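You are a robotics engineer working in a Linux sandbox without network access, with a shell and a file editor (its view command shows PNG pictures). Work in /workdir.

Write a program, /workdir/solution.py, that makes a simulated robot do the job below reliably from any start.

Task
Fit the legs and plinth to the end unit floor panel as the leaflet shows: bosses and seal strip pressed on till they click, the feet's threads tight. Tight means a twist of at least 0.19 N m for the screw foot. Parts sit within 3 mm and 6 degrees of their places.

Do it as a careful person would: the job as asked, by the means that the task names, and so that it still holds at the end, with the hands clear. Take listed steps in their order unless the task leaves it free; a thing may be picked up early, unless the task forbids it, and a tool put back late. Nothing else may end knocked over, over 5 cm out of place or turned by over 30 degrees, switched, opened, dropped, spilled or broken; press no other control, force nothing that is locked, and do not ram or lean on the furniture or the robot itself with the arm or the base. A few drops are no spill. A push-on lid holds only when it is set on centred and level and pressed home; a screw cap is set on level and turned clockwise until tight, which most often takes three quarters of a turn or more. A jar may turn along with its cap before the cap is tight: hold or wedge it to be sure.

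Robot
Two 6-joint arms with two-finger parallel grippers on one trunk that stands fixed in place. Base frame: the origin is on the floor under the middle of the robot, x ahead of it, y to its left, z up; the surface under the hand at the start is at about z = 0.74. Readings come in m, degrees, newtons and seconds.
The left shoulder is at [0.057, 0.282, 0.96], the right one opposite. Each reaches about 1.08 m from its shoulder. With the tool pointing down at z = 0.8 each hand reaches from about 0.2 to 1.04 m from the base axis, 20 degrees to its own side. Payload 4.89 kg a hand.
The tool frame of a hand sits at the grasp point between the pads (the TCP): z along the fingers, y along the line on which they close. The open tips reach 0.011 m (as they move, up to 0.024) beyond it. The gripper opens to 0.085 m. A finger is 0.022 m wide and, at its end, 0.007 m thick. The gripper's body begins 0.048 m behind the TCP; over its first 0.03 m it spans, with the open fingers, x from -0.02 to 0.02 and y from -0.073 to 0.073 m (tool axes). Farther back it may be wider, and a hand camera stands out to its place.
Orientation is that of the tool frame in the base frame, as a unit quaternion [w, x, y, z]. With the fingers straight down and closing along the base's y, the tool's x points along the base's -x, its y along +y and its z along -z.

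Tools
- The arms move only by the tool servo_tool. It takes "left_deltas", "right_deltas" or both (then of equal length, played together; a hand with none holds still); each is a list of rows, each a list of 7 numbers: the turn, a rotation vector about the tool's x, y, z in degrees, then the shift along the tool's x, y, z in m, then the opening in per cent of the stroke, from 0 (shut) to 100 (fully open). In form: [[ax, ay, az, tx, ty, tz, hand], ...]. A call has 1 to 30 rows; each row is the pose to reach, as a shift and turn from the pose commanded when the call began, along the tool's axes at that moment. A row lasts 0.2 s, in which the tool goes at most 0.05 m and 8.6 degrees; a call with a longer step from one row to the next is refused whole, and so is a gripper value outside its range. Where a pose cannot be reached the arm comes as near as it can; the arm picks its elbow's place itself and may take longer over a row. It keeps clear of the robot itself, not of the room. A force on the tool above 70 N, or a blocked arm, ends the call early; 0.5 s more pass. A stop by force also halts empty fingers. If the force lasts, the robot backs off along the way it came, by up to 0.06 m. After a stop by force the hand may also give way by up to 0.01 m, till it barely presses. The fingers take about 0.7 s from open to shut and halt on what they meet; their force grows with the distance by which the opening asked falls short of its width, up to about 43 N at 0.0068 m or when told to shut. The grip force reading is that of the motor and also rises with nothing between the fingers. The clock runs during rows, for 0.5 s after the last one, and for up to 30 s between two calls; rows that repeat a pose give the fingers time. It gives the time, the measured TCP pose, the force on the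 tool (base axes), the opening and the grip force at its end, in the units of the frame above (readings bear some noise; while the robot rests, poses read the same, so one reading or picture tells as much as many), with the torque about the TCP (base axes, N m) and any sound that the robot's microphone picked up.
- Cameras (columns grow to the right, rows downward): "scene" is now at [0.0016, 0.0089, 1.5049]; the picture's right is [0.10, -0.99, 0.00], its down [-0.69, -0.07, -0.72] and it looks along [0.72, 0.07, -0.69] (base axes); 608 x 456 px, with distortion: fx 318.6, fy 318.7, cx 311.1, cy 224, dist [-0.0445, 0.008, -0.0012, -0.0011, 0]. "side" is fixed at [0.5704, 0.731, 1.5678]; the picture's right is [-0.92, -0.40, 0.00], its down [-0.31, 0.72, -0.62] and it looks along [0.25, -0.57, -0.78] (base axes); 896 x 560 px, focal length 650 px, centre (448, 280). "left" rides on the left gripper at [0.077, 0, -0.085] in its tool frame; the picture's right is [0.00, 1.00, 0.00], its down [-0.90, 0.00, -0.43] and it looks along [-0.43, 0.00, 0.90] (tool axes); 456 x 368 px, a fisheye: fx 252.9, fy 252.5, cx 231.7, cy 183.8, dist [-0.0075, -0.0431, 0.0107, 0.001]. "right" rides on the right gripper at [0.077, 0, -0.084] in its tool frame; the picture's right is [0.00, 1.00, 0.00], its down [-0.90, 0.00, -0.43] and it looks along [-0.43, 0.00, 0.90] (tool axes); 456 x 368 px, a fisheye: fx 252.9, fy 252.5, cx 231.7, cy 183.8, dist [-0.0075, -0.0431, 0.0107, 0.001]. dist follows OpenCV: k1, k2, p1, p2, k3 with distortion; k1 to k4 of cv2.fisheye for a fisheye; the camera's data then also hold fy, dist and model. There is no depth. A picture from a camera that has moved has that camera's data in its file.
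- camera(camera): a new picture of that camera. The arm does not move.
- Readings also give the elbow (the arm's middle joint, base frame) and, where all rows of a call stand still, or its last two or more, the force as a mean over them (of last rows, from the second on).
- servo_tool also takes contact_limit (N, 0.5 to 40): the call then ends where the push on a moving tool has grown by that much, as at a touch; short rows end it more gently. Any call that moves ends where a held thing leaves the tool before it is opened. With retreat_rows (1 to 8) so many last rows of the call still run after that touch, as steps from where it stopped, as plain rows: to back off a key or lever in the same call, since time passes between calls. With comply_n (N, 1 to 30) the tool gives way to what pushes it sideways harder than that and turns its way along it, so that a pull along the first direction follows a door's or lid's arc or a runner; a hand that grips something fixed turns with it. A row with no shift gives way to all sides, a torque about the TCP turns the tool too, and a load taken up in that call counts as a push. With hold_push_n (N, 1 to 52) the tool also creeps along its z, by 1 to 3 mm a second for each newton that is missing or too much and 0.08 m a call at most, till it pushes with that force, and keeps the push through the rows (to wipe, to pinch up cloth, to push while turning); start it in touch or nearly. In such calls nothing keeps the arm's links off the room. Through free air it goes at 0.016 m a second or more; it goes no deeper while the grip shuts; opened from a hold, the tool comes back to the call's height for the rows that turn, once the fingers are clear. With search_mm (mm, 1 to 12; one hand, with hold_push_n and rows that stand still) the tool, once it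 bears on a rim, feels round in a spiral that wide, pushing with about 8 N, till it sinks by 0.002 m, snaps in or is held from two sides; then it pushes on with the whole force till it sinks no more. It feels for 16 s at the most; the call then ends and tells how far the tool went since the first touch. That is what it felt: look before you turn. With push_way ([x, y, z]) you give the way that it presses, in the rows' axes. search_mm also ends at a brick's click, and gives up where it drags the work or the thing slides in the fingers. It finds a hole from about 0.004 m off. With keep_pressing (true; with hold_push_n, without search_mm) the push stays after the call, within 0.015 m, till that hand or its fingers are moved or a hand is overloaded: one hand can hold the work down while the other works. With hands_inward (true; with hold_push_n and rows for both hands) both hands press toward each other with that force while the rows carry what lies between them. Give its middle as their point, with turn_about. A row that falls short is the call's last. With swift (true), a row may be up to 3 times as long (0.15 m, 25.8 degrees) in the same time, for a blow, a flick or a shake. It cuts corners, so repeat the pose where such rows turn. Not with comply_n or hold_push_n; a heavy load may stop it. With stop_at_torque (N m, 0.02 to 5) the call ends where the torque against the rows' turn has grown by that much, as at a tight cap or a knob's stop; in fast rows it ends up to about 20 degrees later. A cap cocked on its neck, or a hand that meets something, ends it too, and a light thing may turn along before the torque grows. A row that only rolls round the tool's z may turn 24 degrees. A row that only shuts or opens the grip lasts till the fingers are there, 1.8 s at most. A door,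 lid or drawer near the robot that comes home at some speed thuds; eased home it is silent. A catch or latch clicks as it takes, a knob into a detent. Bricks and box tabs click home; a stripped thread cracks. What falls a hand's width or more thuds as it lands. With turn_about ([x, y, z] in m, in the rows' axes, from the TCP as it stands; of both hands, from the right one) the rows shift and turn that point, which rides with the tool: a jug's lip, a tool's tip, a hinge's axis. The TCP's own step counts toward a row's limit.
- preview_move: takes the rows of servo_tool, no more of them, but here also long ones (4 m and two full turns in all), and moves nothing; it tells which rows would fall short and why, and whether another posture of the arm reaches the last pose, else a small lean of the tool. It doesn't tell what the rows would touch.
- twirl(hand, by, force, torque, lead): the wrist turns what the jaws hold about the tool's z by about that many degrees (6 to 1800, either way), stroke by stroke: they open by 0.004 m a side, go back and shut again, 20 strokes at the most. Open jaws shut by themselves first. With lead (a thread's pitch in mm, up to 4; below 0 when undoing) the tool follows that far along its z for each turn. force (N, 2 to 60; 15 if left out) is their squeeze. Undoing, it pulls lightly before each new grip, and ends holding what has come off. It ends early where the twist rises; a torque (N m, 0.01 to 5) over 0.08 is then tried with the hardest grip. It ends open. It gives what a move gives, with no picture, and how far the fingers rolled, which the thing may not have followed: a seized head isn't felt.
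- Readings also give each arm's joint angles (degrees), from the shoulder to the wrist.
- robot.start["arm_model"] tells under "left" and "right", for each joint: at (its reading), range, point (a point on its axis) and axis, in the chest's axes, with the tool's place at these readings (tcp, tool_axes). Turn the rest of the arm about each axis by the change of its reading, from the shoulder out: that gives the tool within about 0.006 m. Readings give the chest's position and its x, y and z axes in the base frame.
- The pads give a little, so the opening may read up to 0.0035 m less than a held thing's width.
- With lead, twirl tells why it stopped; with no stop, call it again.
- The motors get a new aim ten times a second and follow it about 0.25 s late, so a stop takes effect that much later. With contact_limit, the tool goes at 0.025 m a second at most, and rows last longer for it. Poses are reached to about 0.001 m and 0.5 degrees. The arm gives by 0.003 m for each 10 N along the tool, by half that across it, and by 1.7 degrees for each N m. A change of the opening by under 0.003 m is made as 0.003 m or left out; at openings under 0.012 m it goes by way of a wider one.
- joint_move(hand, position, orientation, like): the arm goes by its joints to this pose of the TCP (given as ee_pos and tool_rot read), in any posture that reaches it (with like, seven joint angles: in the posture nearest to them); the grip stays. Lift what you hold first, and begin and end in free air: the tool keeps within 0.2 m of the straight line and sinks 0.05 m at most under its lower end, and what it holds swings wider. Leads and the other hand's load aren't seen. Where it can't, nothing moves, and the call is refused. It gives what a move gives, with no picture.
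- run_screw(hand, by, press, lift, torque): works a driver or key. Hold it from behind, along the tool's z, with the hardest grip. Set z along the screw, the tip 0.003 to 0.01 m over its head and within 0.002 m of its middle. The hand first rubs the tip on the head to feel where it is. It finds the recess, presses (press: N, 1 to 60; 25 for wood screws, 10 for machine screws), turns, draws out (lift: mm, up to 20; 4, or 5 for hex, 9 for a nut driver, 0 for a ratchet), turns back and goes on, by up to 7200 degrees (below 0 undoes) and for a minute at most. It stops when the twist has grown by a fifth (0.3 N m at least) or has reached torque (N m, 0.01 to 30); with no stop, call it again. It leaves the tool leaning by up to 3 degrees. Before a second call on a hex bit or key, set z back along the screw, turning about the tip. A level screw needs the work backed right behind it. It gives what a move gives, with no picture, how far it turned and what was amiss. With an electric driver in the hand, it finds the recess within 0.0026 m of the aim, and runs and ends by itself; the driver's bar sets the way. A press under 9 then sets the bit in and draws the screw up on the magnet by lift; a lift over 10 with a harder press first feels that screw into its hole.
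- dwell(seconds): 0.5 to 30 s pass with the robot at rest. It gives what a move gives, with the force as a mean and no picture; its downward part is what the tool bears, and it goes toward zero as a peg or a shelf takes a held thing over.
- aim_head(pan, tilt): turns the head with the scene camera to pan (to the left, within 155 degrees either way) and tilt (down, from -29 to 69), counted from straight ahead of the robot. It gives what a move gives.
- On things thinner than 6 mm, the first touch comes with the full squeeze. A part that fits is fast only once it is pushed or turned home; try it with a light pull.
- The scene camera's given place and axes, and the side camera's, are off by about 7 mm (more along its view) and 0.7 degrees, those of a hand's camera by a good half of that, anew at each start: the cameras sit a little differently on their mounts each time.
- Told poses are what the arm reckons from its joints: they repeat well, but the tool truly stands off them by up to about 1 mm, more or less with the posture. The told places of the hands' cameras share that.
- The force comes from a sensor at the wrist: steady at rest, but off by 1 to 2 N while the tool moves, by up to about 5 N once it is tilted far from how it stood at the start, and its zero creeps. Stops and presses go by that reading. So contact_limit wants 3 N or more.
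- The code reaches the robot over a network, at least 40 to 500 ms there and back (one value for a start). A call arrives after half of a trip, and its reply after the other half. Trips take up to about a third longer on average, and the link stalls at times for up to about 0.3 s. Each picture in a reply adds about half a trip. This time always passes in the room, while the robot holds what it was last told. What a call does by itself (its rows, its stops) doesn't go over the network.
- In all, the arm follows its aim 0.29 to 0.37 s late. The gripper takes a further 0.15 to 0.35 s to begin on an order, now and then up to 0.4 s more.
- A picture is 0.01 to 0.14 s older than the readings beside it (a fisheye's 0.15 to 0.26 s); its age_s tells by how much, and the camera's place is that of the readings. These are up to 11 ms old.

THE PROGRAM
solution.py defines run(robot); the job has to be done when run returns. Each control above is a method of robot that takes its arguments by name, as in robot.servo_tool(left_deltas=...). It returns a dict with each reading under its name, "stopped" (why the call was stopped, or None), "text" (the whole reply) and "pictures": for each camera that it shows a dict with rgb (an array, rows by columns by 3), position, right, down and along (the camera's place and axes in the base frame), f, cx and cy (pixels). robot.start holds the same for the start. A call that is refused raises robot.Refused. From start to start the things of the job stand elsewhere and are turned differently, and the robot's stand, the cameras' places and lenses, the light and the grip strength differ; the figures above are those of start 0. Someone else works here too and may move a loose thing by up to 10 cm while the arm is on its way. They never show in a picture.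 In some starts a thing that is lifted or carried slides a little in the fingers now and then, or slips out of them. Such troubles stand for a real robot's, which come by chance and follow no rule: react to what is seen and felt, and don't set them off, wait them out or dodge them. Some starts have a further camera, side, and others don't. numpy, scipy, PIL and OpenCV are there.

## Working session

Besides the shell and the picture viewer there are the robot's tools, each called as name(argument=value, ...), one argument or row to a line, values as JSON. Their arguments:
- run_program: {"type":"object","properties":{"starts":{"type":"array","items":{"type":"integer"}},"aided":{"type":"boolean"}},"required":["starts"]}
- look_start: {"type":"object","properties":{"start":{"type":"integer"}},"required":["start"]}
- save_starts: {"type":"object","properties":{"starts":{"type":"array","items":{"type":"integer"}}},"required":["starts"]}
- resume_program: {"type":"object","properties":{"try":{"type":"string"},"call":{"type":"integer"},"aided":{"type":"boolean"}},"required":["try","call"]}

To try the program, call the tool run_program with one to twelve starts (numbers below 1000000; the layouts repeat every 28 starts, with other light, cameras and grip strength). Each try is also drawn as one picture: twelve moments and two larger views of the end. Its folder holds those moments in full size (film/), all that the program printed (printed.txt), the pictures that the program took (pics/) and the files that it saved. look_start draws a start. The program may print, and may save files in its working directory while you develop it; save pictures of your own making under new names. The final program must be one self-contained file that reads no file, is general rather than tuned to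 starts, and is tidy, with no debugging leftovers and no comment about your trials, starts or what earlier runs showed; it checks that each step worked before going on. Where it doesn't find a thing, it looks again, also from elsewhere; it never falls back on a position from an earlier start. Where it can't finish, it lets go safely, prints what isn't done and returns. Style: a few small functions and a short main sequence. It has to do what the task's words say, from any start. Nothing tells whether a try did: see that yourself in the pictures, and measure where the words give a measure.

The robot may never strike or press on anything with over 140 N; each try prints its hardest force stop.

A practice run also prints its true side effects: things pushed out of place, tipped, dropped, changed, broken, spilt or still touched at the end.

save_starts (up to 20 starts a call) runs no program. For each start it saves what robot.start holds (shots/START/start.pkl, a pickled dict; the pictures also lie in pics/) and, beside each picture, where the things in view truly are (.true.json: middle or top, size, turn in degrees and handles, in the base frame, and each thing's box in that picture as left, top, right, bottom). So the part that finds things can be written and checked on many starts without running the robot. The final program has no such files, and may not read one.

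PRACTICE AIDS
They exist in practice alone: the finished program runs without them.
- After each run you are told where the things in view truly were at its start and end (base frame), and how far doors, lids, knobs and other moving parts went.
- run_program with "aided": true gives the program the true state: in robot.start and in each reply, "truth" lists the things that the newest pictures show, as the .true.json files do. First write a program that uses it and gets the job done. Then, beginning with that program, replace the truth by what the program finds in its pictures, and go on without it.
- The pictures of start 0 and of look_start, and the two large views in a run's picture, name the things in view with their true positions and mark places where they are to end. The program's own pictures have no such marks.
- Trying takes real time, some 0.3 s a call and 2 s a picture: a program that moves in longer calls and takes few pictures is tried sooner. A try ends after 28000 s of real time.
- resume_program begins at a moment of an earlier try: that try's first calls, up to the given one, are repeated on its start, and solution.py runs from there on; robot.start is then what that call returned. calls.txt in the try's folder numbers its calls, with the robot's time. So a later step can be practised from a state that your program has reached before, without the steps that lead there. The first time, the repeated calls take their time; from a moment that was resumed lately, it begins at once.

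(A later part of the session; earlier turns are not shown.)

```bash
cd /workdir && cat src/d_view.py src/d_w_search.py
```

```text
# ---------------------------------------------------------------- pictures and fitting shapes to them

def table_tone(tone):
    """The table's colour in a picture: that of the greenest large surface."""
    lit = tone[tone[..., 2] > 3.8]
    greenness = 1.5 * lit[:, 0] + lit[:, 1]
    green = np.median(lit[greenness <= np.percentile(greenness, 6)], axis=0)
    for width in (0.09, 0.06, 0.04):
        off = np.hypot(lit[:, 0] - green[0], (lit[:, 1] - green[1]) / 1.5)
        green = np.median(lit[off <= max(width, off.min())], axis=0)
    return green


class View:
    """A picture, where it was taken, and what stood in its way."""

    def __init__(self, picture, mount, blockers=()):
        self.lens, self.mount, self.blockers = picture, mount, list(blockers)
        self.told = shift(*picture["position"])
        axes = np.column_stack([picture["right"], picture["down"], picture["along"]])
        self.told[:3, :3] = Rotation.from_matrix(axes).as_matrix()
        self.rgb = cv2.GaussianBlur(np.asarray(picture["rgb"], np.float32), (0, 0), 0.7)
        log = np.log(self.rgb + 4)
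        tone = np.dstack([log[..., 0] - log[..., 1], log[..., 2] - log[..., 1], log[..., 1]])
        self.tone = tone - table_tone(tone)
        self.open_pixels = None

    @property
    def pose(self):
        return self.told @ self.mount

    def pixels(self, local):
        """Columns and rows of points given in the camera's own frame."""
        lens, k = self.lens, self.lens.get("dist", np.zeros(5))
        x, y, z = local.T
        if lens.get("model") == "fisheye":
            r = np.hypot(x, y) + 1e-12
            t = np.minimum(np.arctan2(r, z), 1.3)
            scale = t * (1 + t * t * (k[0] + t * t * (k[1] + t * t * (k[2] + t * t * k[3])))) / r
            u, v = x * scale, y * scale
        else:
            x, y = np.clip([x, y] / np.maximum(z, 1e-3), -1.6, 1.6)
            r2 = x * x + y * y
            scale = 1 + r2 * (k[0] + r2 * (k[1] + r2 * k[4]))
            u = x * scale + 2 * k[2] * x * y + k[3] * (r2 + 2 * x * x)
            v = y * scale + 2 * k[3] * x * y + k[2] * (r2 + 2 * y * y)
        return np.c_[lens["f"] * u + lens["cx"], lens.get("fy", lens["f"]) * v + lens["cy"]]

    def project(self, points):
        return self.pixels(apply(inv(self.pose), points))

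    def inside(self, uv, border=4):
        rows, columns = self.rgb.shape[:2]
        ok = ((uv > border) & (uv < np.array([columns, rows]) - 1 - border)).all(1)
        if self.lens.get("model") == "fisheye":
            ok &= np.hypot(uv[:, 0] - self.lens["cx"], uv[:, 1] - self.lens["cy"]) < 0.95 * self.lens["f"]
        return ok

    def pixel_index(self, points):
        """Each point's index in the flattened picture; -1 if it is outside or behind the hand."""
        rows, columns = self.rgb.shape[:2]
        if self.open_pixels is None:
            blocked = np.zeros((rows, columns), np.uint8)
            for solid in self.blockers:
                corners = apply(inv(self.pose), lattice([solid], 0.01))
                cv2.fillConvexPoly(blocked, cv2.convexHull(self.pixels(corners).round().astype(np.int32)), 1)
            self.open_pixels = cv2.dilate(blocked, np.ones((7, 7), np.uint8)).ravel() == 0
        uv = self.project(points)
        index = np.where(self.inside(uv), uv[:, 1].round() * columns + uv[:, 0].round(), -1).astype(np.int32)
        return np.where(self.open_pixels[index], index, -1)

    def sample(self, image, uv):
        uv = uv.astype(np.float32)
        return cv2.remap(image, uv[..., 0], uv[..., 1], cv2.INTER_CUBIC, borderMode=cv2.BORDER_REPLICATE)

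    def contour(self, shape, pose, others=()):
        """The visible edge points of a shape (in its own frame), their pixels and their normals in the picture."""
        eye = self.pose[:3, 3]
        local_eye = apply(inv(pose), eye)
        points, along = outline(shape.drawn, local_eye, shape.step)
        keep = ~hidden(shape.solids, local_eye, points, -0.0002)
        world = apply(pose, points[keep])
        uv = self.project(world)
        tangent = unit(self.project(world + 1e-4 * along[keep] @ pose[:3, :3].T) - uv)
        ok = self.inside(uv) & ~hidden(self.blockers + list(others), eye, world, 0.0005)
        return points[keep][ok], uv[ok], tangent[ok] @ np.array([[0, 1], [-1, 0]])

    def edges(self, uv, normals, reach):
        """How far along each normal the best edge lies (pixels), and how clear it is (0 to 1)."""
        s = np.arange(-reach - 1, reach + 1.01, 0.5)
        across = uv[:, None] + s[None, :, None] * normals[:, None]
        side = normals[:, None, ::-1] * np.array([1, -1])
        line = sum(self.sample(self.rgb, across + k * side) for k in (-1, 0, 1)) / 3
        slope = np.linalg.norm(line[:, 2:] - line[:, :-2], axis=2)
        left, mid, right = slope[:, :-2], slope[:, 1:-1], slope[:, 2:]
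        s, rows = s[2:-2], np.arange(len(uv))
        clear = mid / (mid + 2 + 0.06 * line[:, 2:-2].mean(2)) * ((mid >= left) & (mid > right))
        best = np.argmax(clear * np.exp(-0.5 * (s / reach) ** 2), axis=1)
        a, b, c = left[rows, best], mid[rows, best], right[rows, best]
        return s[best] + np.clip(0.25 * (a - c) / (a - 2 * b + c - 1e-6), -0.25, 0.25), clear[rows, best]


def adjust(shape, views, model, spread, reaches, others=()):
    """Least squares on edges. model(x, view) gives the shape's pose as that view's camera would have to be shown it;
    spread is how far each x may be from zero. Returns x and the share of the outline that lies on clear edges."""
    spread = np.asarray(spread, float)
    x, support = np.zeros(len(spread)), 0.0
    for reach in reaches:
        rows, errors, weights = [], [], []
        for view in views:
            points, uv, normals = view.contour(shape, model(x, view), others)
            if len(points) < 6:
                continue
            error, clear = view.edges(uv, normals, reach)
            moved = [view.project(apply(model(x + d, view), points)) - uv for d in np.diag(spread * 1e-3)]
            rows.append(np.column_stack([(m * normals).sum(1) * 1e3 for m in moved]))
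            errors.append(error)
            weights.append(clear)
        if not rows:
            return x, 0.0
        J, error, clear = np.vstack(rows), np.concatenate(errors), np.concatenate(weights)
        step = np.zeros(len(x))
        for width in (reach, 0.5 * reach, 0.3 * reach, 0.3 * reach):
            w = clear ** 2 / (1 + ((error - J @ step) / width) ** 2) ** 2
            step = np.linalg.solve(J.T @ (w[:, None] * J) + np.eye(len(x)), J.T @ (w * error) - x / spread)
        x = x + step * spread
        support = np.mean(np.minimum(clear / 0.5, 1) * np.exp(-0.5 * ((error - J @ step) / 0.8) ** 2))
    return x, support


def fit(shape, pose, views, spread, frame=None, reaches=(6, 4, 3, 2, 2), others=()):
    """Refines a pose; spread bounds its shifts and turns along the axes of frame (the base's, at the pose's origin)."""
    frame = shift(*pose[:3, 3]) if frame is None else frame
    rest = inv(frame) @ pose
    x, support = adjust(shape, views, lambda x, view: frame @ nudge(x) @ rest, spread, reaches, others)
    return frame @ nudge(x) @ rest, support


def calibrate(views, panel):
    """Finds how one hand's camera really sits on its mount, from its views of the panel."""
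    mount = views[0].mount

    def model(x, view):
        return view.pose @ inv(view.told @ mount @ nudge(x[:6])) @ panel @ nudge(x[6:])

    spread = [0.003] * 3 + [0.4] * 3 + [0.005, 0.005, 0.0003, 0.02, 0.02, 2]
    x, support = adjust(PANEL, views, model, spread, (10, 8, 6, 4, 3, 2, 2))
    return mount @ nudge(x[:6]), panel @ nudge(x[6:]), support


# ---------------------------------------------------------------- finding parts

VOXEL = 0.005


def likeness(tone, colour):
    """How well colours (from View.tone) match a colour, 0 to 1."""
    red, blue, darkest, brightest = colour
    width = {ORANGE: 0.17, BLUE: 0.2}.get(colour, 0.055) + 0.03 * np.clip(-tone[..., 2], 0, 3)
    off = np.hypot(tone[..., 0] - red, tone[..., 1] - blue) / width
    beyond = np.maximum(np.maximum(darkest - tone[..., 2], tone[..., 2] - brightest), 0) / 0.15
    return np.exp(-0.5 * (np.maximum(off - 1, 0) ** 2 + beyond ** 2))


class Volume:
    """The space over a patch of the table, with the colour that each view sees through each voxel."""

    def __init__(self, views, low, high):
        self.origin = np.array([*low, TABLE + VOXEL / 2])
        axes = [np.arange(a, b, VOXEL) for a, b in zip(self.origin, [*high, TABLE + 0.155])]
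        grid = np.stack(np.meshgrid(*axes, indexing="ij"), -1)
        self.size, self.points, self.views = grid.shape[:3], grid.reshape(-1, 3), views
        self.index = [view.pixel_index(self.points) for view in views]
        self.seen = sum((i >= 0).astype(np.float32) for i in self.index)
        self.vacant = np.ones(len(self.points), bool)
        self.carved = np.prod([1 - 0.4 * through for through in self.through(GREEN)], axis=0)

    def through(self, colour):
        """For each view, how well what it sees through each voxel matches the colour."""
        return [np.append(likeness(view.tone, colour).ravel(), 0)[i].astype(np.float32) for view, i in zip(self.views, self.index)]

    def remove(self, part, margin=0.004):
        corners = apply(part.pose, part.shape.points)
        near = ((self.points > corners.min(0) - margin) & (self.points < corners.max(0) + margin)).all(1)
        self.vacant[near] &= distance(part.solids, self.points[near]) > margin

    def filled(self, colour):
        """For each voxel, how well the views agree that it has the colour."""
        share = sum(self.through(colour)) / np.maximum(self.seen, 1.5)
        return (self.vacant * self.carved * share ** 3).reshape(self.size)

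    def clutter(self):
        """The points, outside the known parts, through which no view sees the table or a low rack."""
        taken, high = self.vacant & (self.seen >= 3), self.points[:, 2] > TABLE + THICKNESS
        for colour, where in ((GREEN, True), (WOOD, high), (PANEL.colour, high)):
            taken &= ~(where & (np.max(self.through(colour), axis=0) > 0.7))
        return cKDTree(self.points[taken & (self.points[:, 2] < TABLE + 0.08)])


def resting_poses(shape, usual):
    """The poses in which a part can lie over the origin, on the table or on something as thick as the panel."""
    poses = []
    for axis, angle in shape.rests[:shape.usual if usual else None]:
        lying = turn(axis, angle) @ shift(*-shape.middle)
        lying = shift(z=TABLE - apply(lying, shape.points)[:, 2].min()) @ lying
        period = shape.period if angle % 180 == 0 else 360
        floors = [0] if usual or shape in (PANEL, BOARD) else [0, THICKNESS]
        if shape is BOSS and angle == 0:
            floors = [THICKNESS - 0.011]
        if shape is BOARD:
            floors = [0.006]
        turns = np.arange(0, period or 1, 5 if np.ptp(shape.points) > 0.2 else 15)
        poses += [shift(z=floor) @ turn(Z, way) @ lying for floor in floors for way in turns]
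    return poses


def guesses(shape, volume, usual, count, taken):
    """The likeliest poses by colour alone: the part's inside has its colour, and the space around it has not."""
    filled = volume.filled(shape.colour)
    pad = int(np.ptp(shape.points, axis=0).max() / VOXEL) + 4
    padded = np.pad(filled, ((pad, pad), (pad, pad), (0, 0)), "edge")
    poses, scores = resting_poses(shape, usual), []
    for pose in poses:
        means = []
        for points in (shape.inside, shape.around):
            cells = np.round((apply(pose, points) - volume.origin[2] * Z) / VOXEL).astype(int)
            cells = cells[(cells[:, 2] >= 0) & (cells[:, 2] < filled.shape[2])] + [pad, pad, 0]
            means.append(sum(padded[i:i + filled.shape[0], j:j + filled.shape[1], k] for i, j, k in cells) / len(cells))
        scores.append(means[0] - 0.8 * means[1])
    scores = np.array(scores)
    best = scores.max(0)
    peaks = np.argwhere(((best == ndimage.maximum_filter(best, 5)) & (best > 0.05))[2:-2, 2:-2]) + 2

    def free(peak):
        pose = shift(*(volume.origin[:2] + VOXEL * peak)) @ poses[scores[:, peak[0], peak[1]].argmax()]
        return np.mean(distance(taken, apply(pose, shape.inside)) < 0) < 0.1

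    found = []
    for i, j in itertools.islice(filter(free, sorted(peaks, key=lambda peak: -best[tuple(peak)])), count):
        nearby = scores[:, max(i - 2, 0):i + 3, max(j - 2, 0):j + 3]
        chosen = []
        for k in np.argsort(-nearby.max((1, 2))):
            alike = [c for c in chosen if abs(tilt(poses[c]) - tilt(poses[k])) < 1]
            if len(alike) < 2 and all(differ(shape, poses[k], poses[c]) for c in alike):
                chosen.append(k)
                offset = np.add(np.unravel_index(nearby[k].argmax(), nearby[k].shape), [max(i - 2, 0), max(j - 2, 0)])
                found.append(shift(*(volume.origin[:2] + VOXEL * offset)) @ poses[k])
    return found


def differ(shape, a, b):
    axes = [2] if shape.period == 0 else [0, 2]
    return abs(a[2, 3] - b[2, 3]) > 0.01 or min(a[:3, i] @ b[:3, i] for i in axes) < 0.93


def colour_support(shape, pose, views, others=()):
    """The share of the part's picture that has the part's colour."""
    points, shares = apply(pose, shape.inside), []
    for view in views:
        index = view.pixel_index(points[~hidden(others, view.pose[:3, 3], points)])
        shares.append(likeness(view.tone.reshape(-1, 3)[index[index >= 0]], shape.colour))
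    shares = np.concatenate(shares)
    return shares.mean() if len(shares) > 5 else 0.0


def silhouette(shape, pose, eye, others):
    """Points on a part's silhouette as seen from the eye, and the way out of it at each."""
    solids = placed(pose, shape.solids)
    points, along = outline(solids, eye, 2 * shape.step)
    out = unit(np.cross(points - eye, along))
    a, b = (hidden(solids, eye, 2 * (points + side * out) - eye) for side in (0.0005, -0.0005))
    keep = (a != b) & ~hidden(others, eye, points)
    return points[keep], out[keep] * np.where(a[keep], -1, 1)[:, None]


def align(shape, pose, views, others=()):
    """Slides and turns a resting part till its silhouette bounds its colour best."""
    maps = [np.append(cv2.blur(likeness(view.tone, shape.colour), (3, 3)).ravel(), np.nan) for view in views]
    size = np.ptp(shape.points)
    for step in (0.01, 0.006, 0.003, 0.0015)[0 if size > 0.2 else 2:]:
        middle = shift(*apply(pose, shape.middle))
        tries = np.array([middle @ shift(x * step, y * step) @ turn(Z, np.degrees(2 * a * step / size)) @ inv(middle)
                          for x, y, a in itertools.product((0, -2, -1, 1, 2), repeat=3)])
        score = np.zeros(len(tries))
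        for view, image in zip(views, maps):
            points, out = silhouette(shape, pose, view.pose[:3, 3], others)
            pairs = np.vstack([points - 0.7 * step * out, points + 0.7 * step * out])
            moved = pairs @ tries[:, :3, :3].transpose(0, 2, 1) + tries[:, None, :3, 3]
            seen = image[view.pixel_index(moved.reshape(-1, 3))].reshape(len(tries), 2, len(points))
            score += np.nansum(seen[:, 0] - seen[:, 1], axis=1)
        pose = tries[score.argmax()] @ pose
    return pose


def settle(shape, pose, views, others=(), enough=1.0):
    """Fits a resting part to the views; returns its pose and a score from 0 to 1.
    The score is lowered where less than enough of the part has its colour."""
    spread = [0.004, 0.004, 0.0003, 0.05, 0.05, 8]
    pose, support = fit(shape, pose, views, spread, shift(*apply(pose, shape.middle)), others=others)
    return pose, support * min(1, colour_support(shape, pose, views, others) / enough)


def resettle(shape, pose, views, others=()):
    """The best of several fits around a pose where the part is expected; shade on it then matters little."""
    starts = [(0, 0)] + [0.006 * turn(Z, way)[:2, 0] for way in range(0, 360, 60)]
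    fits = [settle(shape, shift(*start) @ pose, views, others, 0.25) for start in starts]
    return max(fits, key=lambda entry: entry[1] - 5 * np.linalg.norm((entry[0] - pose)[:3, 3]))


def best_views(views, pose, shape, count):
    points = apply(pose, shape.points[::5])
    worth = [np.mean(v.pixel_index(points) >= 0) / np.linalg.norm(v.pose[:3, 3] - points.mean(0)) for v in views]
    return [views[i] for i in np.argsort(worth)[::-1][:count] if worth[i] > 0]


def overlap(a, b):
    return any(distance(p.solids, apply(q.pose, q.shape.points)).min() < -0.004 for p, q in ((a, b), (b, a)))


def facing(shape, pose, views):
    """Of a pose and its half turn, the one whose marks are where the pictures show edges."""
    marks = Shape(shape.name, shape.solids, shape.colour, step=0.002)
    marks.drawn = shape.marks

    def evidence(T):
        contours = [(view, *view.contour(marks, T)[1:]) for view in views]
        return sum((view.edges(uv, normals, 2)[1] - 0.25).sum() for view, uv, normals in contours if len(uv))

    return max((pose, pose @ turn(Z, 180)), key=evidence)


def discover(volume, wanted, known, usual, least, furniture):
    """The wanted parts ({shape: count}) that the volume's views show, besides the known ones."""
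    pool, found, others = [], [], solids_of(known)
    for part in known:
        volume.remove(part)
    for shape, count in wanted.items():
        for guess in guesses(shape, volume, usual, count + 8, others + furniture) if count else ():
            views = best_views(volume.views, guess, shape, 4)
            if views and colour_support(shape, guess, views, others) > 0.3:
                pose, score = settle(shape, align(shape, guess, views, others), views, others)
                pool.append((score, Part(shape, pose), views))
    for score, part, views in sorted(pool, key=lambda entry: -entry[0]):
        lacking = wanted[part.shape] > sum(p.shape is part.shape for p in found)
        if score > least and lacking and not any(overlap(part, p) for p in known + found):
            if part.shape in (PANEL, BOARD):
                part.pose = align(part.shape, facing(part.shape, part.pose, views), views, others)
            part.pose, score = resettle(part.shape, part.pose, views, others)
            part.score = score
            found.append(part)
    return found
```

```bash
cd /workdir && cat src/e_room.py src/f_arm.py src/g_cell.py
```

```text
# ---------------------------------------------------------------- the room

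class Room:
    """Solids to keep clear of, and clutter: points that may be taken up by other things.
    Height over the table counts fivefold, as it is known well."""

    def __init__(self, solids, clutter):
        self.solids, self.clutter = solids, clutter
        self.centres = np.array([s.pose[:3, 3] for s in solids])
        self.extents = np.array([np.abs(s.pose[:3, :3]) @ s.half for s in solids])

    def gap(self, points, care=0.08):
        lo, hi = points.min(0) - care, points.max(0) + care
        near = ((self.centres + self.extents > lo) & (self.centres - self.extents < hi)).all(1)
        over_table = 5 * (points[:, 2].min() - TABLE)
        return min(care, over_table, distance(list(itertools.compress(self.solids, near)), points).min())

    def crowding(self, points):
        """A cost for the points that lie in clutter."""
        return np.sqrt(np.isfinite(self.clutter.query(points, distance_upper_bound=VOXEL)[0]).sum())


# ---------------------------------------------------------------- the arms

UPPER_ARM, FOREARM, INSET, WRIST, TOOL, LINK = 0.425, 0.392, 0.134, 0.1, 0.242, 0.047
LONGEST = UPPER_ARM + FOREARM - 0.006
CRUISE = TABLE + 0.17
BACK_OFF = 0.055
HAND_POINTS = {}


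class Trouble(Exception):
    """A step did not work."""


def hand_points(opening):
    key = round(opening / 0.002)
    if key not in HAND_POINTS:
        solids = hand_solids(key * 0.002) + CAMERA_SOLIDS
        points = lattice(solids, 0.011)
        HAND_POINTS[key] = points[distance(solids, points) > -0.002]
    return HAND_POINTS[key]


def eased(count):
    """Shares of the way that start and end gently."""
    t = np.arange(1, count + 1) / count
    return 0.5 * t + 0.5 * t * t * (3 - 2 * t)


class Arm:
    """One arm with its hand and camera. A posture is: the heading of the arm's plane, the reach and height of the
    wrist in that plane, and the wrist's pitch, swing and roll."""

    def __init__(self, robot, name, readings):
        self.robot, self.name, self.readings = robot, name, readings
        self.side = 1 if name == "left" else -1
        self.shoulder = np.array(readings["chest position"]) + robot.start["arm_model"][name]["point"][0]
        self.mount = np.eye(4)
        self.asked, self.clicked = STROKE, False
        self.release = None  # while the fingers are round something: the opening that frees them

    @property
    def pose(self):
        T = shift(*self.readings[self.name + "_ee_pos"])
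        T[:3, :3] = Rotation.from_quat(np.roll(self.readings[self.name + "_tool_rot"], -1)).as_matrix()
        return T

    @property
    def opening(self):
        return min(self.readings[self.name + "_gripper_width"], STROKE)

    @property
    def force(self):
        return np.array(self.readings[self.name + "_contact_force"])

    def twist(self, point):
        """The torque on the tool about the upright axis through a point."""
        return self.readings[self.name + "_torque"][2] + np.cross(self.pose[:3, 3] - point, self.force)[2]

    def posture(self, T):
        z = T[:3, 2]
        w = T[:3, 3] - TOOL * z - self.shoulder
        way = np.arctan2(w[1], w[0]) + self.side * np.arcsin(min(1, INSET / np.hypot(w[0], w[1])))
        ahead, across = np.array([np.cos(way), np.sin(way), 0]), np.array([-np.sin(way), np.cos(way), 0])
        a = unit(np.cross(z, across))
        p = w - WRIST * a
        pitch, roll = np.arctan2(a[2], a @ ahead), np.arctan2(-np.cross(z, a) @ T[:3, 0], -a @ T[:3, 0])
        return np.array([np.degrees(way), p @ ahead, p[2], *np.degrees([pitch, np.arcsin(z @ across), roll])])

    def pose_at(self, q):
        wrist = shift(*self.shoulder) @ turn(Z, q[0]) @ shift(q[1], -self.side * INSET, q[2]) @ turn(Y, -q[3])
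        return wrist @ shift(WRIST) @ turn(X, q[4]) @ DOWN @ turn(Z, q[5]) @ shift(z=TOOL)

    def slack(self, T):
        """How far the pose lies within the arm's reach, in m; below zero it is out of reach."""
        q = self.posture(T)
        return min(LONGEST - np.hypot(q[1], q[2]), q[1] - 0.2, (173 - abs(q[5])) / 500, (65 - abs(q[4])) / 500)

    def link_points(self, T):
        """Points on the axes of the forearm and of the wrist's housings."""
        q = self.posture(T)
        plane = shift(*self.shoulder) @ turn(Z, q[0])
        span = min(np.hypot(q[1], q[2]), LONGEST)
        rise = np.arctan2(q[2], q[1]) + np.arccos((UPPER_ARM ** 2 + span ** 2 - FOREARM ** 2) / (2 * UPPER_ARM * span))
        elbow, end, cap, p = apply(plane, [[UPPER_ARM * np.cos(rise), 0, UPPER_ARM * np.sin(rise)], [q[1], 0, q[2]],
                                           [q[1], self.side * 0.02, q[2]], [q[1], -self.side * INSET, q[2]]])
        w = T[:3, 3] - TOOL * T[:3, 2]
        links = [(elbow, end, 12), (cap, p, 6), (p - 0.3 * (w - p), w, 5), (w - 0.03 * T[:3, 2], w + 0.05 * T[:3, 2], 3)]
        return np.vstack([np.linspace(*link) for link in links])

    def solids(self, T, opening):
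        links = [rod(LINK, z - LINK, z + LINK, x, y) for x, y, z in self.link_points(T)]
        return links + placed(T, hand_solids(opening) + CAMERA_SOLIDS)

    def clearance(self, T, opening, room, load=None):
        """The least gap between the room and the arm, its hand and the points of its load (tool frame)."""
        points = hand_points(opening) if load is None else np.vstack([hand_points(opening), load])
        return min(room.gap(apply(T, points)), room.gap(self.link_points(T)) - LINK)

    def call(self, control, **arguments):
        try:
            reply = getattr(self.robot, control)(**arguments)
        except self.robot.Refused as refusal:
            raise Trouble("the robot refused: %s" % refusal)
        self.readings.update(reply)
        heard = " ".join(line for line in reply["text"].splitlines() if line.startswith("heard"))
        self.clicked |= "snap" in heard or "click" in heard
        return reply

    def play(self, poses, opening=None, **options):
        """Runs through poses, a row each, with the fingers at an opening (m)."""
        self.asked = self.asked if opening is None else float(np.clip(opening, 0, STROKE))
        while True:
            first = as_vector(inv(self.pose) @ poses[0])
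            if np.linalg.norm(first[:3]) > 0.049 or np.linalg.norm(first[3:]) > 8.5:
                poses = self.straight(poses[0], 0.04) + poses[1:]
            rows = []
            for T in poses[:30]:
                v = as_vector(inv(self.pose) @ T)
                if np.linalg.norm(v[3:]) > 170:
                    break
                rows.append([*map(float, v[3:]), *map(float, v[:3]), 100 * self.asked / STROKE])
            reply = self.call("servo_tool", **{self.name + "_deltas": rows}, **options)
            poses = poses[len(rows):]
            if not poses or reply["stopped"]:
                return reply

    def straight(self, goal, step=0.02):
        start = self.pose
        v = as_vector(inv(start) @ goal)
        count = int(1.3 * max(np.linalg.norm(v[:3]) / step, np.linalg.norm(v[3:]) / 6)) + 1
        return [start @ nudge(v * t) for t in eased(count)]

    def line(self, goal, opening=None, step=0.02, **options):
        return self.play(self.straight(goal, step), opening, **options)

    def fingers(self, opening):
        return self.play([self.pose], opening)

    def press(self, force, poses, **options):
        """Runs through poses while pushing straight down."""
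        return self.play(poses, hold_push_n=force, push_way=list(map(float, -self.pose[2, :3])), **options)

    def close_in(self, goal, opening):
        """The last of the way to a grip."""
        self.release = opening
        self.line(goal @ shift(z=-0.8 * BACK_OFF), opening)
        self.line(goal, contact_limit=8)
        if np.linalg.norm(self.pose[:3, 3] - goal[:3, 3]) > 0.005:
            raise Trouble("the %s hand met something on its way in" % self.name)

    def withdraw(self):
        if self.release is not None:
            self.fingers(self.release)
            self.line(self.pose @ shift(z=-BACK_OFF))
            self.release = None

    def sweep(self, postures):
        """Poses along a chain of postures, spaced as rows."""
        chain = np.vstack([np.linspace(a, b, 12, endpoint=False) for a, b in zip(postures, postures[1:])] + [postures[-1]])
        poses = [self.pose_at(q) for q in chain]
        steps = np.array([as_vector(inv(a) @ b) for a, b in zip(poses, poses[1:])])
        time = np.r_[0, np.cumsum(np.maximum(np.linalg.norm(steps[:, :3], axis=1) / 0.047,
                                             np.linalg.norm(steps[:, 3:], axis=1) / 8.1) + 1e-6)]
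        marks = time[-1] * eased(int(1.27 * time[-1]) + 1)
        return [self.pose_at([np.interp(t, time, column) for column in chain.T]) for t in marks]

    def route(self, goal, opening, room, load=None):
        """Rows that lead to the goal clear of the room: directly, or by way of drawn-back and raised postures."""
        ends = self.pose, goal
        gaps = [self.clearance(T, opening, room, load) for T in ends]

        def away_from(T, out, height, back):
            q = self.posture(T @ shift(z=-out))
            height = max(q[2], min(q[2] + height, 0.45))
            reach = min(q[1] - back, np.sqrt(max(LONGEST, np.hypot(*q[1:3])) ** 2 - height ** 2))
            return [self.posture(T), q, np.r_[q[0], reach, height, q[3:]]]

        def clear(T, care):
            away = [T[:3, 3] - end[:3, 3] for end in ends]
            wanted = min([0.02] + [0.7 * gap - 0.001 + 0.15 * np.linalg.norm(d) for gap, d in zip(gaps, away)])
            high = T[2, 3] > CRUISE or any(d[2] > np.hypot(d[0], d[1]) - 0.035 for d in away)
            return high and self.clearance(T, opening, room, load) > wanted - (1 - care) * abs(wanted)

        heights = 0, 0.05, 0.1, 0.17, 0.25
        lifts = sorted(itertools.product(heights, heights, (0, 0.06, 0.15)), key=lambda c: c[0] + c[1] + 4 * c[2])
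        for care, outs, (first, last, back) in itertools.product((1, 0.5), ((0, 0), (0.035, 0), (0, 0.035)), lifts):
            poses = self.sweep(away_from(ends[0], outs[0], first, back) + away_from(goal, outs[1], last, back)[::-1])
            halfway = (a @ nudge(as_vector(inv(a) @ b) / 2) for a, b in zip([self.pose] + poses, poses))
            if all(clear(T, care) for T in itertools.chain(poses, halfway)):
                return poses
        raise Trouble("no clear way for the %s arm" % self.name)

    def travel(self, goal, room, opening=None, load=None):
        for _ in range(2):
            width = self.opening if opening is None else max(opening, self.opening)
            stopped = self.play(self.route(goal, width, room, load), opening)["stopped"]
            if load is not None or "left the tool" not in (stopped or ""):
                break
        if np.linalg.norm(self.pose[:3, 3] - goal[:3, 3]) > 0.01:
            raise Trouble("the %s arm was stopped: %s" % (self.name, stopped))

    def look(self):
        self.call("dwell", seconds=0.5)
        picture = self.robot.camera(camera=self.name)["pictures"][self.name]
        return View(picture, self.mount, placed(self.pose, hand_solids(self.opening)))


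def aimed(eye, target, way=None):
    """The tool pose that puts the hand's camera at the eye, with the target in the free part of its picture."""
    along = unit(np.asarray(target, float) - eye)
    way = heading(along) if way is None else way
    right = unit(np.cross(turn(Z, way)[:3, 0] + 0.5 * Z, along))
    camera = shift(*eye)
    camera[:3, :3] = np.column_stack([right, np.cross(along, right), along])
    return camera @ turn(X, -8) @ inv(CAMERA)


# ---------------------------------------------------------------- the workplace

SEEN, STILL_THERE = 0.45, 0.52
UNKNOWN_FURNITURE = [box(0.52, 1.5, -1, 1, 0.6, 0.895), box(1.1, 1.5, -1, 1, 0.6, 1.02)]
# For the left hand: its camera's place, the spot that it looks at, and its heading; y counts from the panel.
OUTLOOKS = [((0.58, 0.29, 1.1), (0.72, 0.27), 0), ((0.8, 0.27, 1.08), (0.88, 0.2), -30),
            ((0.94, 0.17, 1.06), (0.93, 0.16), -130), ((0.72, 0.2, 1.02), (0.78, 0.03), -75),
            ((0.68, -0.03, 1.02), (0.8, 0.1), 45)]


def furniture(board):
    """What stands fixed around the board's stand: a higher bench on the left, and the leaflets behind."""
    at = shift(*board[:2, 3], TABLE)
    leaflets = placed(shift(0.053) @ turn(Y, 30), [box(0, 0.05, 0.05, 0.49, 0, 0.31)]) + placed(
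        shift(0.04) @ turn(Y, 20), [box(0, 0.1, -0.8, 0.05, 0, 0.2)]) + [box(0.085, 0.4, -0.8, 0.05, 0, 0.28)]
    bench = [box(-0.46, 0.5, 0.52, 1.2, -0.1, 0.14), box(-0.14, 0.5, 0.59, 1.2, 0.14, 0.19), box(0.17, 0.5, 0.52, 1.2, 0.14, 0.35)]
    return placed(at, leaflets + bench)


class Cell:
    """The arms, and what is known of the things on the table."""

    def __init__(self, robot):
        self.readings = dict(robot.start)
        self.arms = [Arm(robot, name, self.readings) for name in ("left", "right")]
        self.parts, self.clutter, self.hold = [], cKDTree(np.zeros((1, 3))), None
        self.furniture = UNKNOWN_FURNITURE

    def all(self, shape):
        return [part for part in self.parts if part.shape is shape]

    @property
    def panel(self):
        return self.all(PANEL)[0]

    @property
    def board(self):
        return self.all(BOARD)[0]

    def others(self, *ignored):
        return solids_of(part for part in self.parts if part not in ignored)

    def room(self, *ignored):
        return Room(self.furniture + self.others(*ignored), self.clutter)

    def other(self, arm):
        return self.arms[self.arms[0] is arm]

    def travel(self, arm, goal, opening=None):
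        """Moves a hand, with what it holds, clear of all else."""
        other, hold = self.other(arm), self.hold if self.hold and self.hold.arm is arm else None
        solids = self.furniture + self.others(hold and hold.part) + other.solids(other.pose, other.opening)
        arm.travel(goal, Room(solids, self.clutter), opening, hold and apply(hold.offset, hold.part.shape.points))

    def rest(self, arm):
        goal = shift(0.45, arm.side * 0.42, 1.05) @ DOWN
        if np.linalg.norm(arm.pose[:3, 3] - goal[:3, 3]) > 0.02:
            self.travel(arm, goal)

    def look_from(self, arm, eye, target, way):
        """A picture from about there, in a list; the list is empty if the hand cannot get there."""
        goal = aimed(np.array(eye), (*target, TABLE + 0.02), way)
        for _ in range(30):
            if arm.slack(goal) < 0.003:
                goal = shift(*0.01 * unit(arm.shoulder - goal[:3, 3])[:2]) @ goal
        self.rest(self.other(arm))
        try:
            self.travel(arm, goal, STROKE)
        except Trouble:
            return []
        return [arm.look()]

    def move_panel(self, pose):
        change = pose @ inv(self.panel.pose)
        for part in self.parts:
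            if part.fitted or part is self.panel:
                part.pose = change @ part.pose


def find_panel(cell, views):
    """Finds the panel, or follows it if it has been moved."""
    if cell.parts:
        pose, score = settle(PANEL, cell.panel.pose, views, cell.others(cell.panel))
        log("panel still there? %.2f" % score, mm(inv(cell.panel.pose) @ pose))
        if score > SEEN:
            return cell.move_panel(pose)
    found = discover(Volume(views, (0.6, -0.35), (1.0, 0.45)), {PANEL: 1}, [], True, 0.25, [])
    if not found:
        raise Trouble("the floor panel was not found")
    if any(part.fitted for part in cell.parts):
        ways = (found[0].pose, found[0].pose @ turn(Z, 180))
        cell.move_panel(max(ways, key=lambda pose: pose[:3, 0] @ cell.panel.pose[:3, 0]))
    else:
        cell.parts[:1] = found


def find_parts(cell, views):
    """Keeps the loose parts that are still where they were, and searches for the others."""
    for part in cell.parts[1:]:
        if not part.fitted:
            part.pose, score = resettle(part.shape, part.pose, best_views(views, part.pose, part.shape, 4), cell.others(part))
            log("  still there?", part.shape.name, "%.2f" % score)
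            if score < STILL_THERE:
                cell.parts.remove(part)
    y = cell.panel.pose[1, 3]
    volume = Volume(views, (0.595, y - 0.5), (1.05, y + 0.44))
    for usual in (True, False):
        for group in ([BOARD], [TUBE, FOOT, BOSS, RING], [STRIP, GRILLE]):
            wanted = {shape: KIT[shape] - len(cell.all(shape)) for shape in group}
            found = discover(volume, wanted, cell.parts, usual, SEEN, [] if cell.furniture is UNKNOWN_FURNITURE else cell.furniture)
            log("  found", usual, [(p.shape.name, round(p.score, 2), p.pose[:3, 3].round(3).tolist(), round(tilt(p.pose))) for p in found])
            cell.parts += found
            if cell.all(BOARD) and cell.furniture is UNKNOWN_FURNITURE:
                cell.furniture = furniture(cell.board.pose)
    cell.clutter = volume.clutter()


def survey(cell, aside=0.0):
    """Looks the table over with both hands, from places shifted by aside, and finds the parts."""
    views = {arm: cell.look_from(arm, (0.64 + aside, 0.15 * arm.side, 1.14), (0.78, 0.15 * arm.side), 0)
             for arm in cell.arms[::-1]}
    find_panel(cell, sum(views.values(), []))
    y = cell.panel.pose[1, 3]
    for arm in cell.arms:
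        for (ex, ey, ez), (x, across), way in OUTLOOKS:
            eye = ex + aside, y + (ey + aside) * arm.side, ez
            views[arm] += cell.look_from(arm, eye, (x, y + across * arm.side), way * arm.side)
        if not any(part.fitted for part in cell.parts):
            arm.mount, cell.panel.pose, _ = calibrate(views[arm], cell.panel.pose)
            for view in views[arm]:
                view.mount = arm.mount
    views = sum(views.values(), [])
    cell.move_panel(settle(PANEL, cell.panel.pose, views, cell.others(cell.panel))[0])
    find_parts(cell, views)
```

```bash
cd /workdir && cat src/h_plan.py src/i_skills.py
```

```text
# ---------------------------------------------------------------- choosing grips

# pose: the tool in the part's frame; width: of the part there; spare: how much wider the fingers come in
Grip = namedtuple("Grip", "pose width spare cost")
Move = namedtuple("Move", "cost arm part grip start goal")

ORDER = [BOSS, TUBE, RING, BOARD, GRILLE, STRIP, FOOT]
# How far a part is lifted off its place, and how far it goes down into its seat.
LIFT = {BOSS: 0.03, TUBE: 0.04, FOOT: 0.035, RING: 0.03, BOARD: 0.035, GRILLE: 0.03, STRIP: 0.03}
ENTRY = {BOSS: 0.011, TUBE: 0.028, FOOT: 0.021, RING: 0.101, BOARD: 0.017, GRILLE: 0.05, STRIP: 0.009}
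LEANS = (0, -10, 10, -20, 20, -30, 30, -40, 40, -50, 50, 60)


def seats(shape):
    """Where the parts of a kind belong, in the panel's frame; for a foot, where its thread begins to bite."""
    heights = {BOSS: 0, TUBE: 0.005, RING: 0.032, FOOT: 0.114}
    if shape in heights:
        return [shift(x, y, heights[shape]) for x, y in LEGS[:KIT[shape]]]
    return [shift(0.0902, 0, {BOARD: 0, GRILLE: 0.09, STRIP: 0.132}[shape])]


def pinches(width, low, top, leans=LEANS, spare=0.018, at=np.eye(4), cost=0.0):
    """Grips across y that reach down to the height low; what the pads cover below top is centred on the z axis."""
    tip = tip_reach(width)
    for lean in leans:
        tool = DOWN @ turn(Y, lean)
        pad = apply(tool, lattice([box(-0.011, 0.011, 0, 0, tip - 0.037, tip)], 0.002))
        rise = low - pad[:, 2].min()
        pose = at @ shift(-pad[pad[:, 2] + rise < top, 0].mean(), 0, rise) @ tool
        yield Grip(pose, width, spare, cost + (lean / 30) ** 2 + 0.3 * (lean > 0))


def grips(shape):
    if shape is BOSS:
        return [*pinches(0.0414, 0.008, 0.0315, LEANS[:-1])]
    if shape is TUBE:
        return [*pinches(0.0326, 0.1, 0.13)]
    if shape is FOOT:
        return [*pinches(0.0554, 0.028, 0.0415)]
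    if shape is RING:
        # Well leant, so that the tube passes the palm; with the camera on top, which then looks down the tube.
        ends = [grip for way in (90, -90)
                for grip in pinches(0.0655, 0.0015, 0.011, (40, 45, 50), 0.014, shift(0.012) @ turn(Z, way))]
        return ends + [grip for way in (0, 30, -30) for half in (0, 180)
                       for grip in pinches(0.041, 0.0015, 0.0125, (0, -20, 20, 45), 0.014, turn(Z, way + half), 0.5)]
    if shape is GRILLE:
        return [grip for y in (0, 0.025, -0.025)
                for grip in pinches(0.022, 0.02, 0.04, LEANS[:-1], 0.022, shift(y=y) @ turn(Z, 90), abs(y) * 40)]
    if shape is STRIP:
        return [grip for y in (0, 0.03, -0.03, 0.06, -0.06)
                for grip in pinches(0.021, 0.0015, 0.0135, LEANS[:-3], at=shift(y=y) @ turn(Z, 90), cost=abs(y) * 15)]
    # The board is held from inside its notch by opening the fingers, or by its faces under the notch.
    inside = [Grip(shift(-0.006, 0, 0.14) @ turn(Z, half) @ DOWN @ turn(Y, sign * lean) @ shift(z=0.018), 0.062, -0.008,
                   lean / 30 + half / 100) for half, sign in ((0, -1), (180, 1)) for lean in range(20, 50, 5)]
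    return inside + [grip for way in (90, -90) for grip in pinches(0.016, 0.065, 0.09, (0, 10), at=turn(Z, way))]


def alike(shape, pose):
    """The poses that look and fit the same."""
    return [pose @ turn(Z, way) for way in range(0, 360, shape.period or 15)]


def takes(part, grip):
    """(cost, pose): how a part may be taken. The light grille tips over a little to suit the fingers."""
    def missed(tool):
        return sum(abs(T[:3, 1] @ tool[:3, 1]) > 0.9 and np.linalg.norm((T - tool)[:3, 3]) < 0.015 for T in part.misses)

    about = shift(z=0.03)
    tips = (0, 10, -10, 20, -20, 30, -30) if part.shape is GRILLE else (0,)
    return [(abs(tip) / 6 + 4 * missed(pose @ grip.pose), pose @ about @ turn(Y, tip) @ inv(about))
            for pose in alike(part.shape, part.pose) for tip in tips]


def stance(arm, grip, poses, top, room, limit):
    """The cheapest (cost, pose) at which the arm can take or leave a part, and raise it to the height top."""
    ranked = []
    for cost, pose in poses:
        tool = pose @ grip.pose
        stops = [tool, shift(z=top - pose[2, 3]) @ tool, tool @ shift(z=-BACK_OFF)]
        slack = min(arm.slack(T) for T in stops)
        if slack > 0.002:
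            q = arm.posture(tool)
            ranked.append((cost + 0.5 * (q[5] / 180) ** 2 + (q[4] / 90) ** 2 + 30 * max(0, 0.02 - slack), pose, stops))
    best, opening = (limit, None), min(grip.width + grip.spare, STROKE)
    for cost, pose, stops in sorted(ranked, key=lambda entry: entry[0]):
        gap = 1.0
        for T in stops:
            if gap > 0.002 and cost + 200 * max(0, 0.012 - gap) < best[0]:
                gap = min(gap, arm.clearance(T, opening, room))
        cost += 200 * max(0, 0.012 - gap)
        if gap > 0.002 and cost < best[0]:
            cost += room.crowding(apply(stops[0], hand_points(opening)))
            best = (cost, pose) if cost < best[0] else best
    return best


def best_move(arms, part, goals, entry, room, limit=20.0):
    """The cheapest way to bring the part to one of the goals (cost, pose) with a single grip, or None."""
    best, top = None, min(pose[2, 3] for _, pose in goals) + entry + 0.012
    for grip, arm in itertools.product(sorted(grips(part.shape), key=lambda g: g.cost), arms):
        first, start = stance(arm, grip, takes(part, grip), part.pose[2, 3] + LIFT[part.shape], room, limit - grip.cost)
        if start is not None:
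            last, goal = stance(arm, grip, goals, top, room, limit - grip.cost - first)
            if goal is not None:
                limit = grip.cost + first + last
                best = Move(limit, arm, part, grip, start, goal)
    return best


def fitting_move(cell, part, seat, start=None, limit=20.0):
    """The best move to the seat, from where the part is or from start, once the earlier steps are done."""
    earlier = ORDER[:ORDER.index(part.shape)]
    done = [Part(shape, cell.panel.pose @ place) for shape in earlier for place in seats(shape)]
    rest = [other for other in cell.parts if other is not part and other.shape not in earlier]
    room = Room(cell.furniture + solids_of(done + rest), cell.clutter)
    there = part if start is None else Part(part.shape, start)
    goals = [(0, pose) for pose in alike(part.shape, cell.panel.pose @ seat)]
    return best_move(cell.arms, there, goals, ENTRY[part.shape], room, limit)


def stopovers(cell, part):
    """Poses in which a part can wait for a better grip: on the panel, or turned where it lies."""
    shape, panel = part.shape, cell.panel.pose
    if shape is BOARD:
        return [panel @ seats(BOARD)[0] @ turn(Z, 180)]
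    ways = {GRILLE: (0, 25, -25), RING: (90, -90, 60, -60, 120, -120)}.get(shape, (0,))
    spots = [panel @ shift(x, 0, -shape.points[:, 2].min()) @ turn(Z, way) for x in (-0.014, -0.065, 0.014, 0.06) for way in ways]
    if shape in (RING, GRILLE):
        here = shift(*part.middle[:2], TABLE)
        spots += [here @ turn(Z, way) @ shift(*-shape.middle[:2]) for way in range(0, shape.period, 30)]
    room = cell.room(part)
    return [spot for spot in spots if distance(room.solids, apply(shift(z=0.005) @ spot, shape.points)).min() > 0.004]


def stopover_move(cell, part, seat, limit):
    """The first of two moves by way of a stopover, with the cost of both; None if that is over the limit."""
    best, room = None, cell.room(part)
    for spot in stopovers(cell, part):
        crowding = room.crowding(apply(spot, part.shape.points)) if spot[2, 3] < TABLE + 0.01 else 0
        second = fitting_move(cell, part, seat, spot, limit - crowding)
        goals = [(crowding, pose) for pose in alike(part.shape, spot)]
        first = second and best_move(cell.arms, part, goals, 0.02, room, limit - second.cost)
        if first:
            limit = first.cost + second.cost
            best = first._replace(cost=limit)
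    return best


# ---------------------------------------------------------------- taking, carrying and letting go

class Hold:
    """A part in a hand: offset is its pose in the tool's frame, home where it was taken from."""

    def __init__(self, move, tool):
        self.arm, self.part, self.grip = move.arm, move.part, move.grip
        self.home = tool @ inv(move.grip.pose)
        self.clear_height = self.home[2, 3] + LIFT[move.part.shape]
        x, _, z = (inv(self.arm.pose) @ tool)[:3, 3]
        self.offset = shift(x, 0, z) @ inv(move.grip.pose)

    @property
    def pose(self):
        return self.arm.pose @ self.offset

    @property
    def firm(self):
        return abs(self.arm.opening - self.grip.width) < 0.005

    def check(self):
        if not self.firm:
            raise Trouble("the %s is not in the fingers" % self.part.shape.name)

    def move(self, pose, **options):
        self.arm.line(pose @ inv(self.offset), **options)
        self.check()

    def push(self, force, rows=8):
        self.arm.press(force, [self.arm.pose] * rows)
        self.check()

    def height(self, goal):
        return self.pose[2, 3] - goal[2, 3]


def grasp(cell, move):
    """Takes hold of a part, with a last look at it on the way."""
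    arm, part, grip = move.arm, move.part, move.grip
    tool = move.start @ grip.pose
    part.misses.append(tool)
    cell.rest(cell.other(arm))
    cell.travel(arm, tool @ shift(z=-BACK_OFF), grip.width + grip.spare)
    view = arm.look()
    pose, score = resettle(part.shape, part.pose, [view], cell.others(part))
    log("k%d" % keep("hover", view, parts=dump(cell), index=cell.parts.index(part), pose=pose), "reach", part.shape.name, arm.name, "cost %.1f lean %d score %.2f" % (move.cost, 180 - tilt(tool), score), "moved", mm(shift(*-part.pose[:3, 3]) @ pose @ inv(part.pose) @ shift(*part.pose[:3, 3])), "at", 1000 * pose[:3, 3], true_of(cell, part.shape, pose))
    unsure = part.shape is STRIP and np.linalg.norm((pose - part.pose)[:3, 3]) > 0.004  # its ends are out of sight
    if score < STILL_THERE or unsure:
        raise Trouble("the %s is not where it was" % part.shape.name)
    tool, part.pose = pose @ inv(part.pose) @ tool, pose
    arm.close_in(tool, grip.width + grip.spare)
    arm.fingers(STROKE if grip.spare < 0 else 0)
    hold = cell.hold = Hold(move, tool)
    arm.clicked = False
    log("  width", arm.opening, "off", 1000 * as_vector(inv(tool) @ arm.pose)[:3], arm.force)
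    hold.check()
    part.misses.pop()
    return hold


def pick(cell, move):
    hold = grasp(cell, move)
    hold.move(shift(z=LIFT[move.part.shape]) @ hold.pose, step=0.01)
    return hold


def inspect(cell, hold):
    """Takes a picture and finds how the part really sits in the fingers; it may have slid or tipped in them."""
    view, shape, tool = hold.arm.look(), hold.part.shape, hold.arm.pose
    hold.check()
    spread = [0.004, 0.0005, 0.0001, 1, 0.03 if shape is STRIP else 5, 1]
    best, most = fit(shape, hold.pose, [view], spread, tool, (8, 6, 4, 3, 2, 2))
    log("  k%d held %.2f" % (keep("held", view, parts=dump(cell), index=cell.parts.index(hold.part), nominal=hold.pose, pose=best, tool=tool), most), mm(inv(tool) @ best @ inv(hold.pose) @ tool), true_of(cell, shape, best))
    for x, z, tip in itertools.product((0, 0.005, -0.005), (0, 0.004, 0.008, -0.004), (0, 8, -8)):
        start = tool @ shift(x, 0, z) @ turn(Y, tip) @ hold.offset
        pose, score = fit(shape, start, [view], [0.003, 0.0005, 0.003, 1, 4, 1], tool, (5, 3, 2, 2))
        slide = as_vector(inv(tool) @ pose @ inv(hold.offset))
        score -= 0.05 + 10 * np.linalg.norm(slide[:3]) + 0.003 * np.linalg.norm(slide[3:])
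        if score > most:
            best, most = pose, score
            log("    SLID? %.2f" % most, mm(inv(tool) @ best @ inv(hold.offset)), true_of(cell, shape, best))
    hold.offset = inv(tool) @ best
    return view


def carry(cell, hold, pose):
    cell.travel(hold.arm, pose @ inv(hold.offset))
    hold.check()
    return inspect(cell, hold)


def let_go(cell, hold, pose):
    hold.part.pose, cell.hold = pose, None
    hold.arm.withdraw()


def set_down(cell, hold, pose):
    carry(cell, hold, shift(z=LIFT[hold.part.shape]) @ pose)
    hold.move(shift(z=LIFT[hold.part.shape] - 0.004) @ pose)
    hold.move(shift(z=-0.005) @ pose, contact_limit=4)
    log("  set down at", 1000 * hold.height(pose), hold.arm.force)
    let_go(cell, hold, pose)


def park(cell, move):
    set_down(cell, pick(cell, move), move.goal)
```

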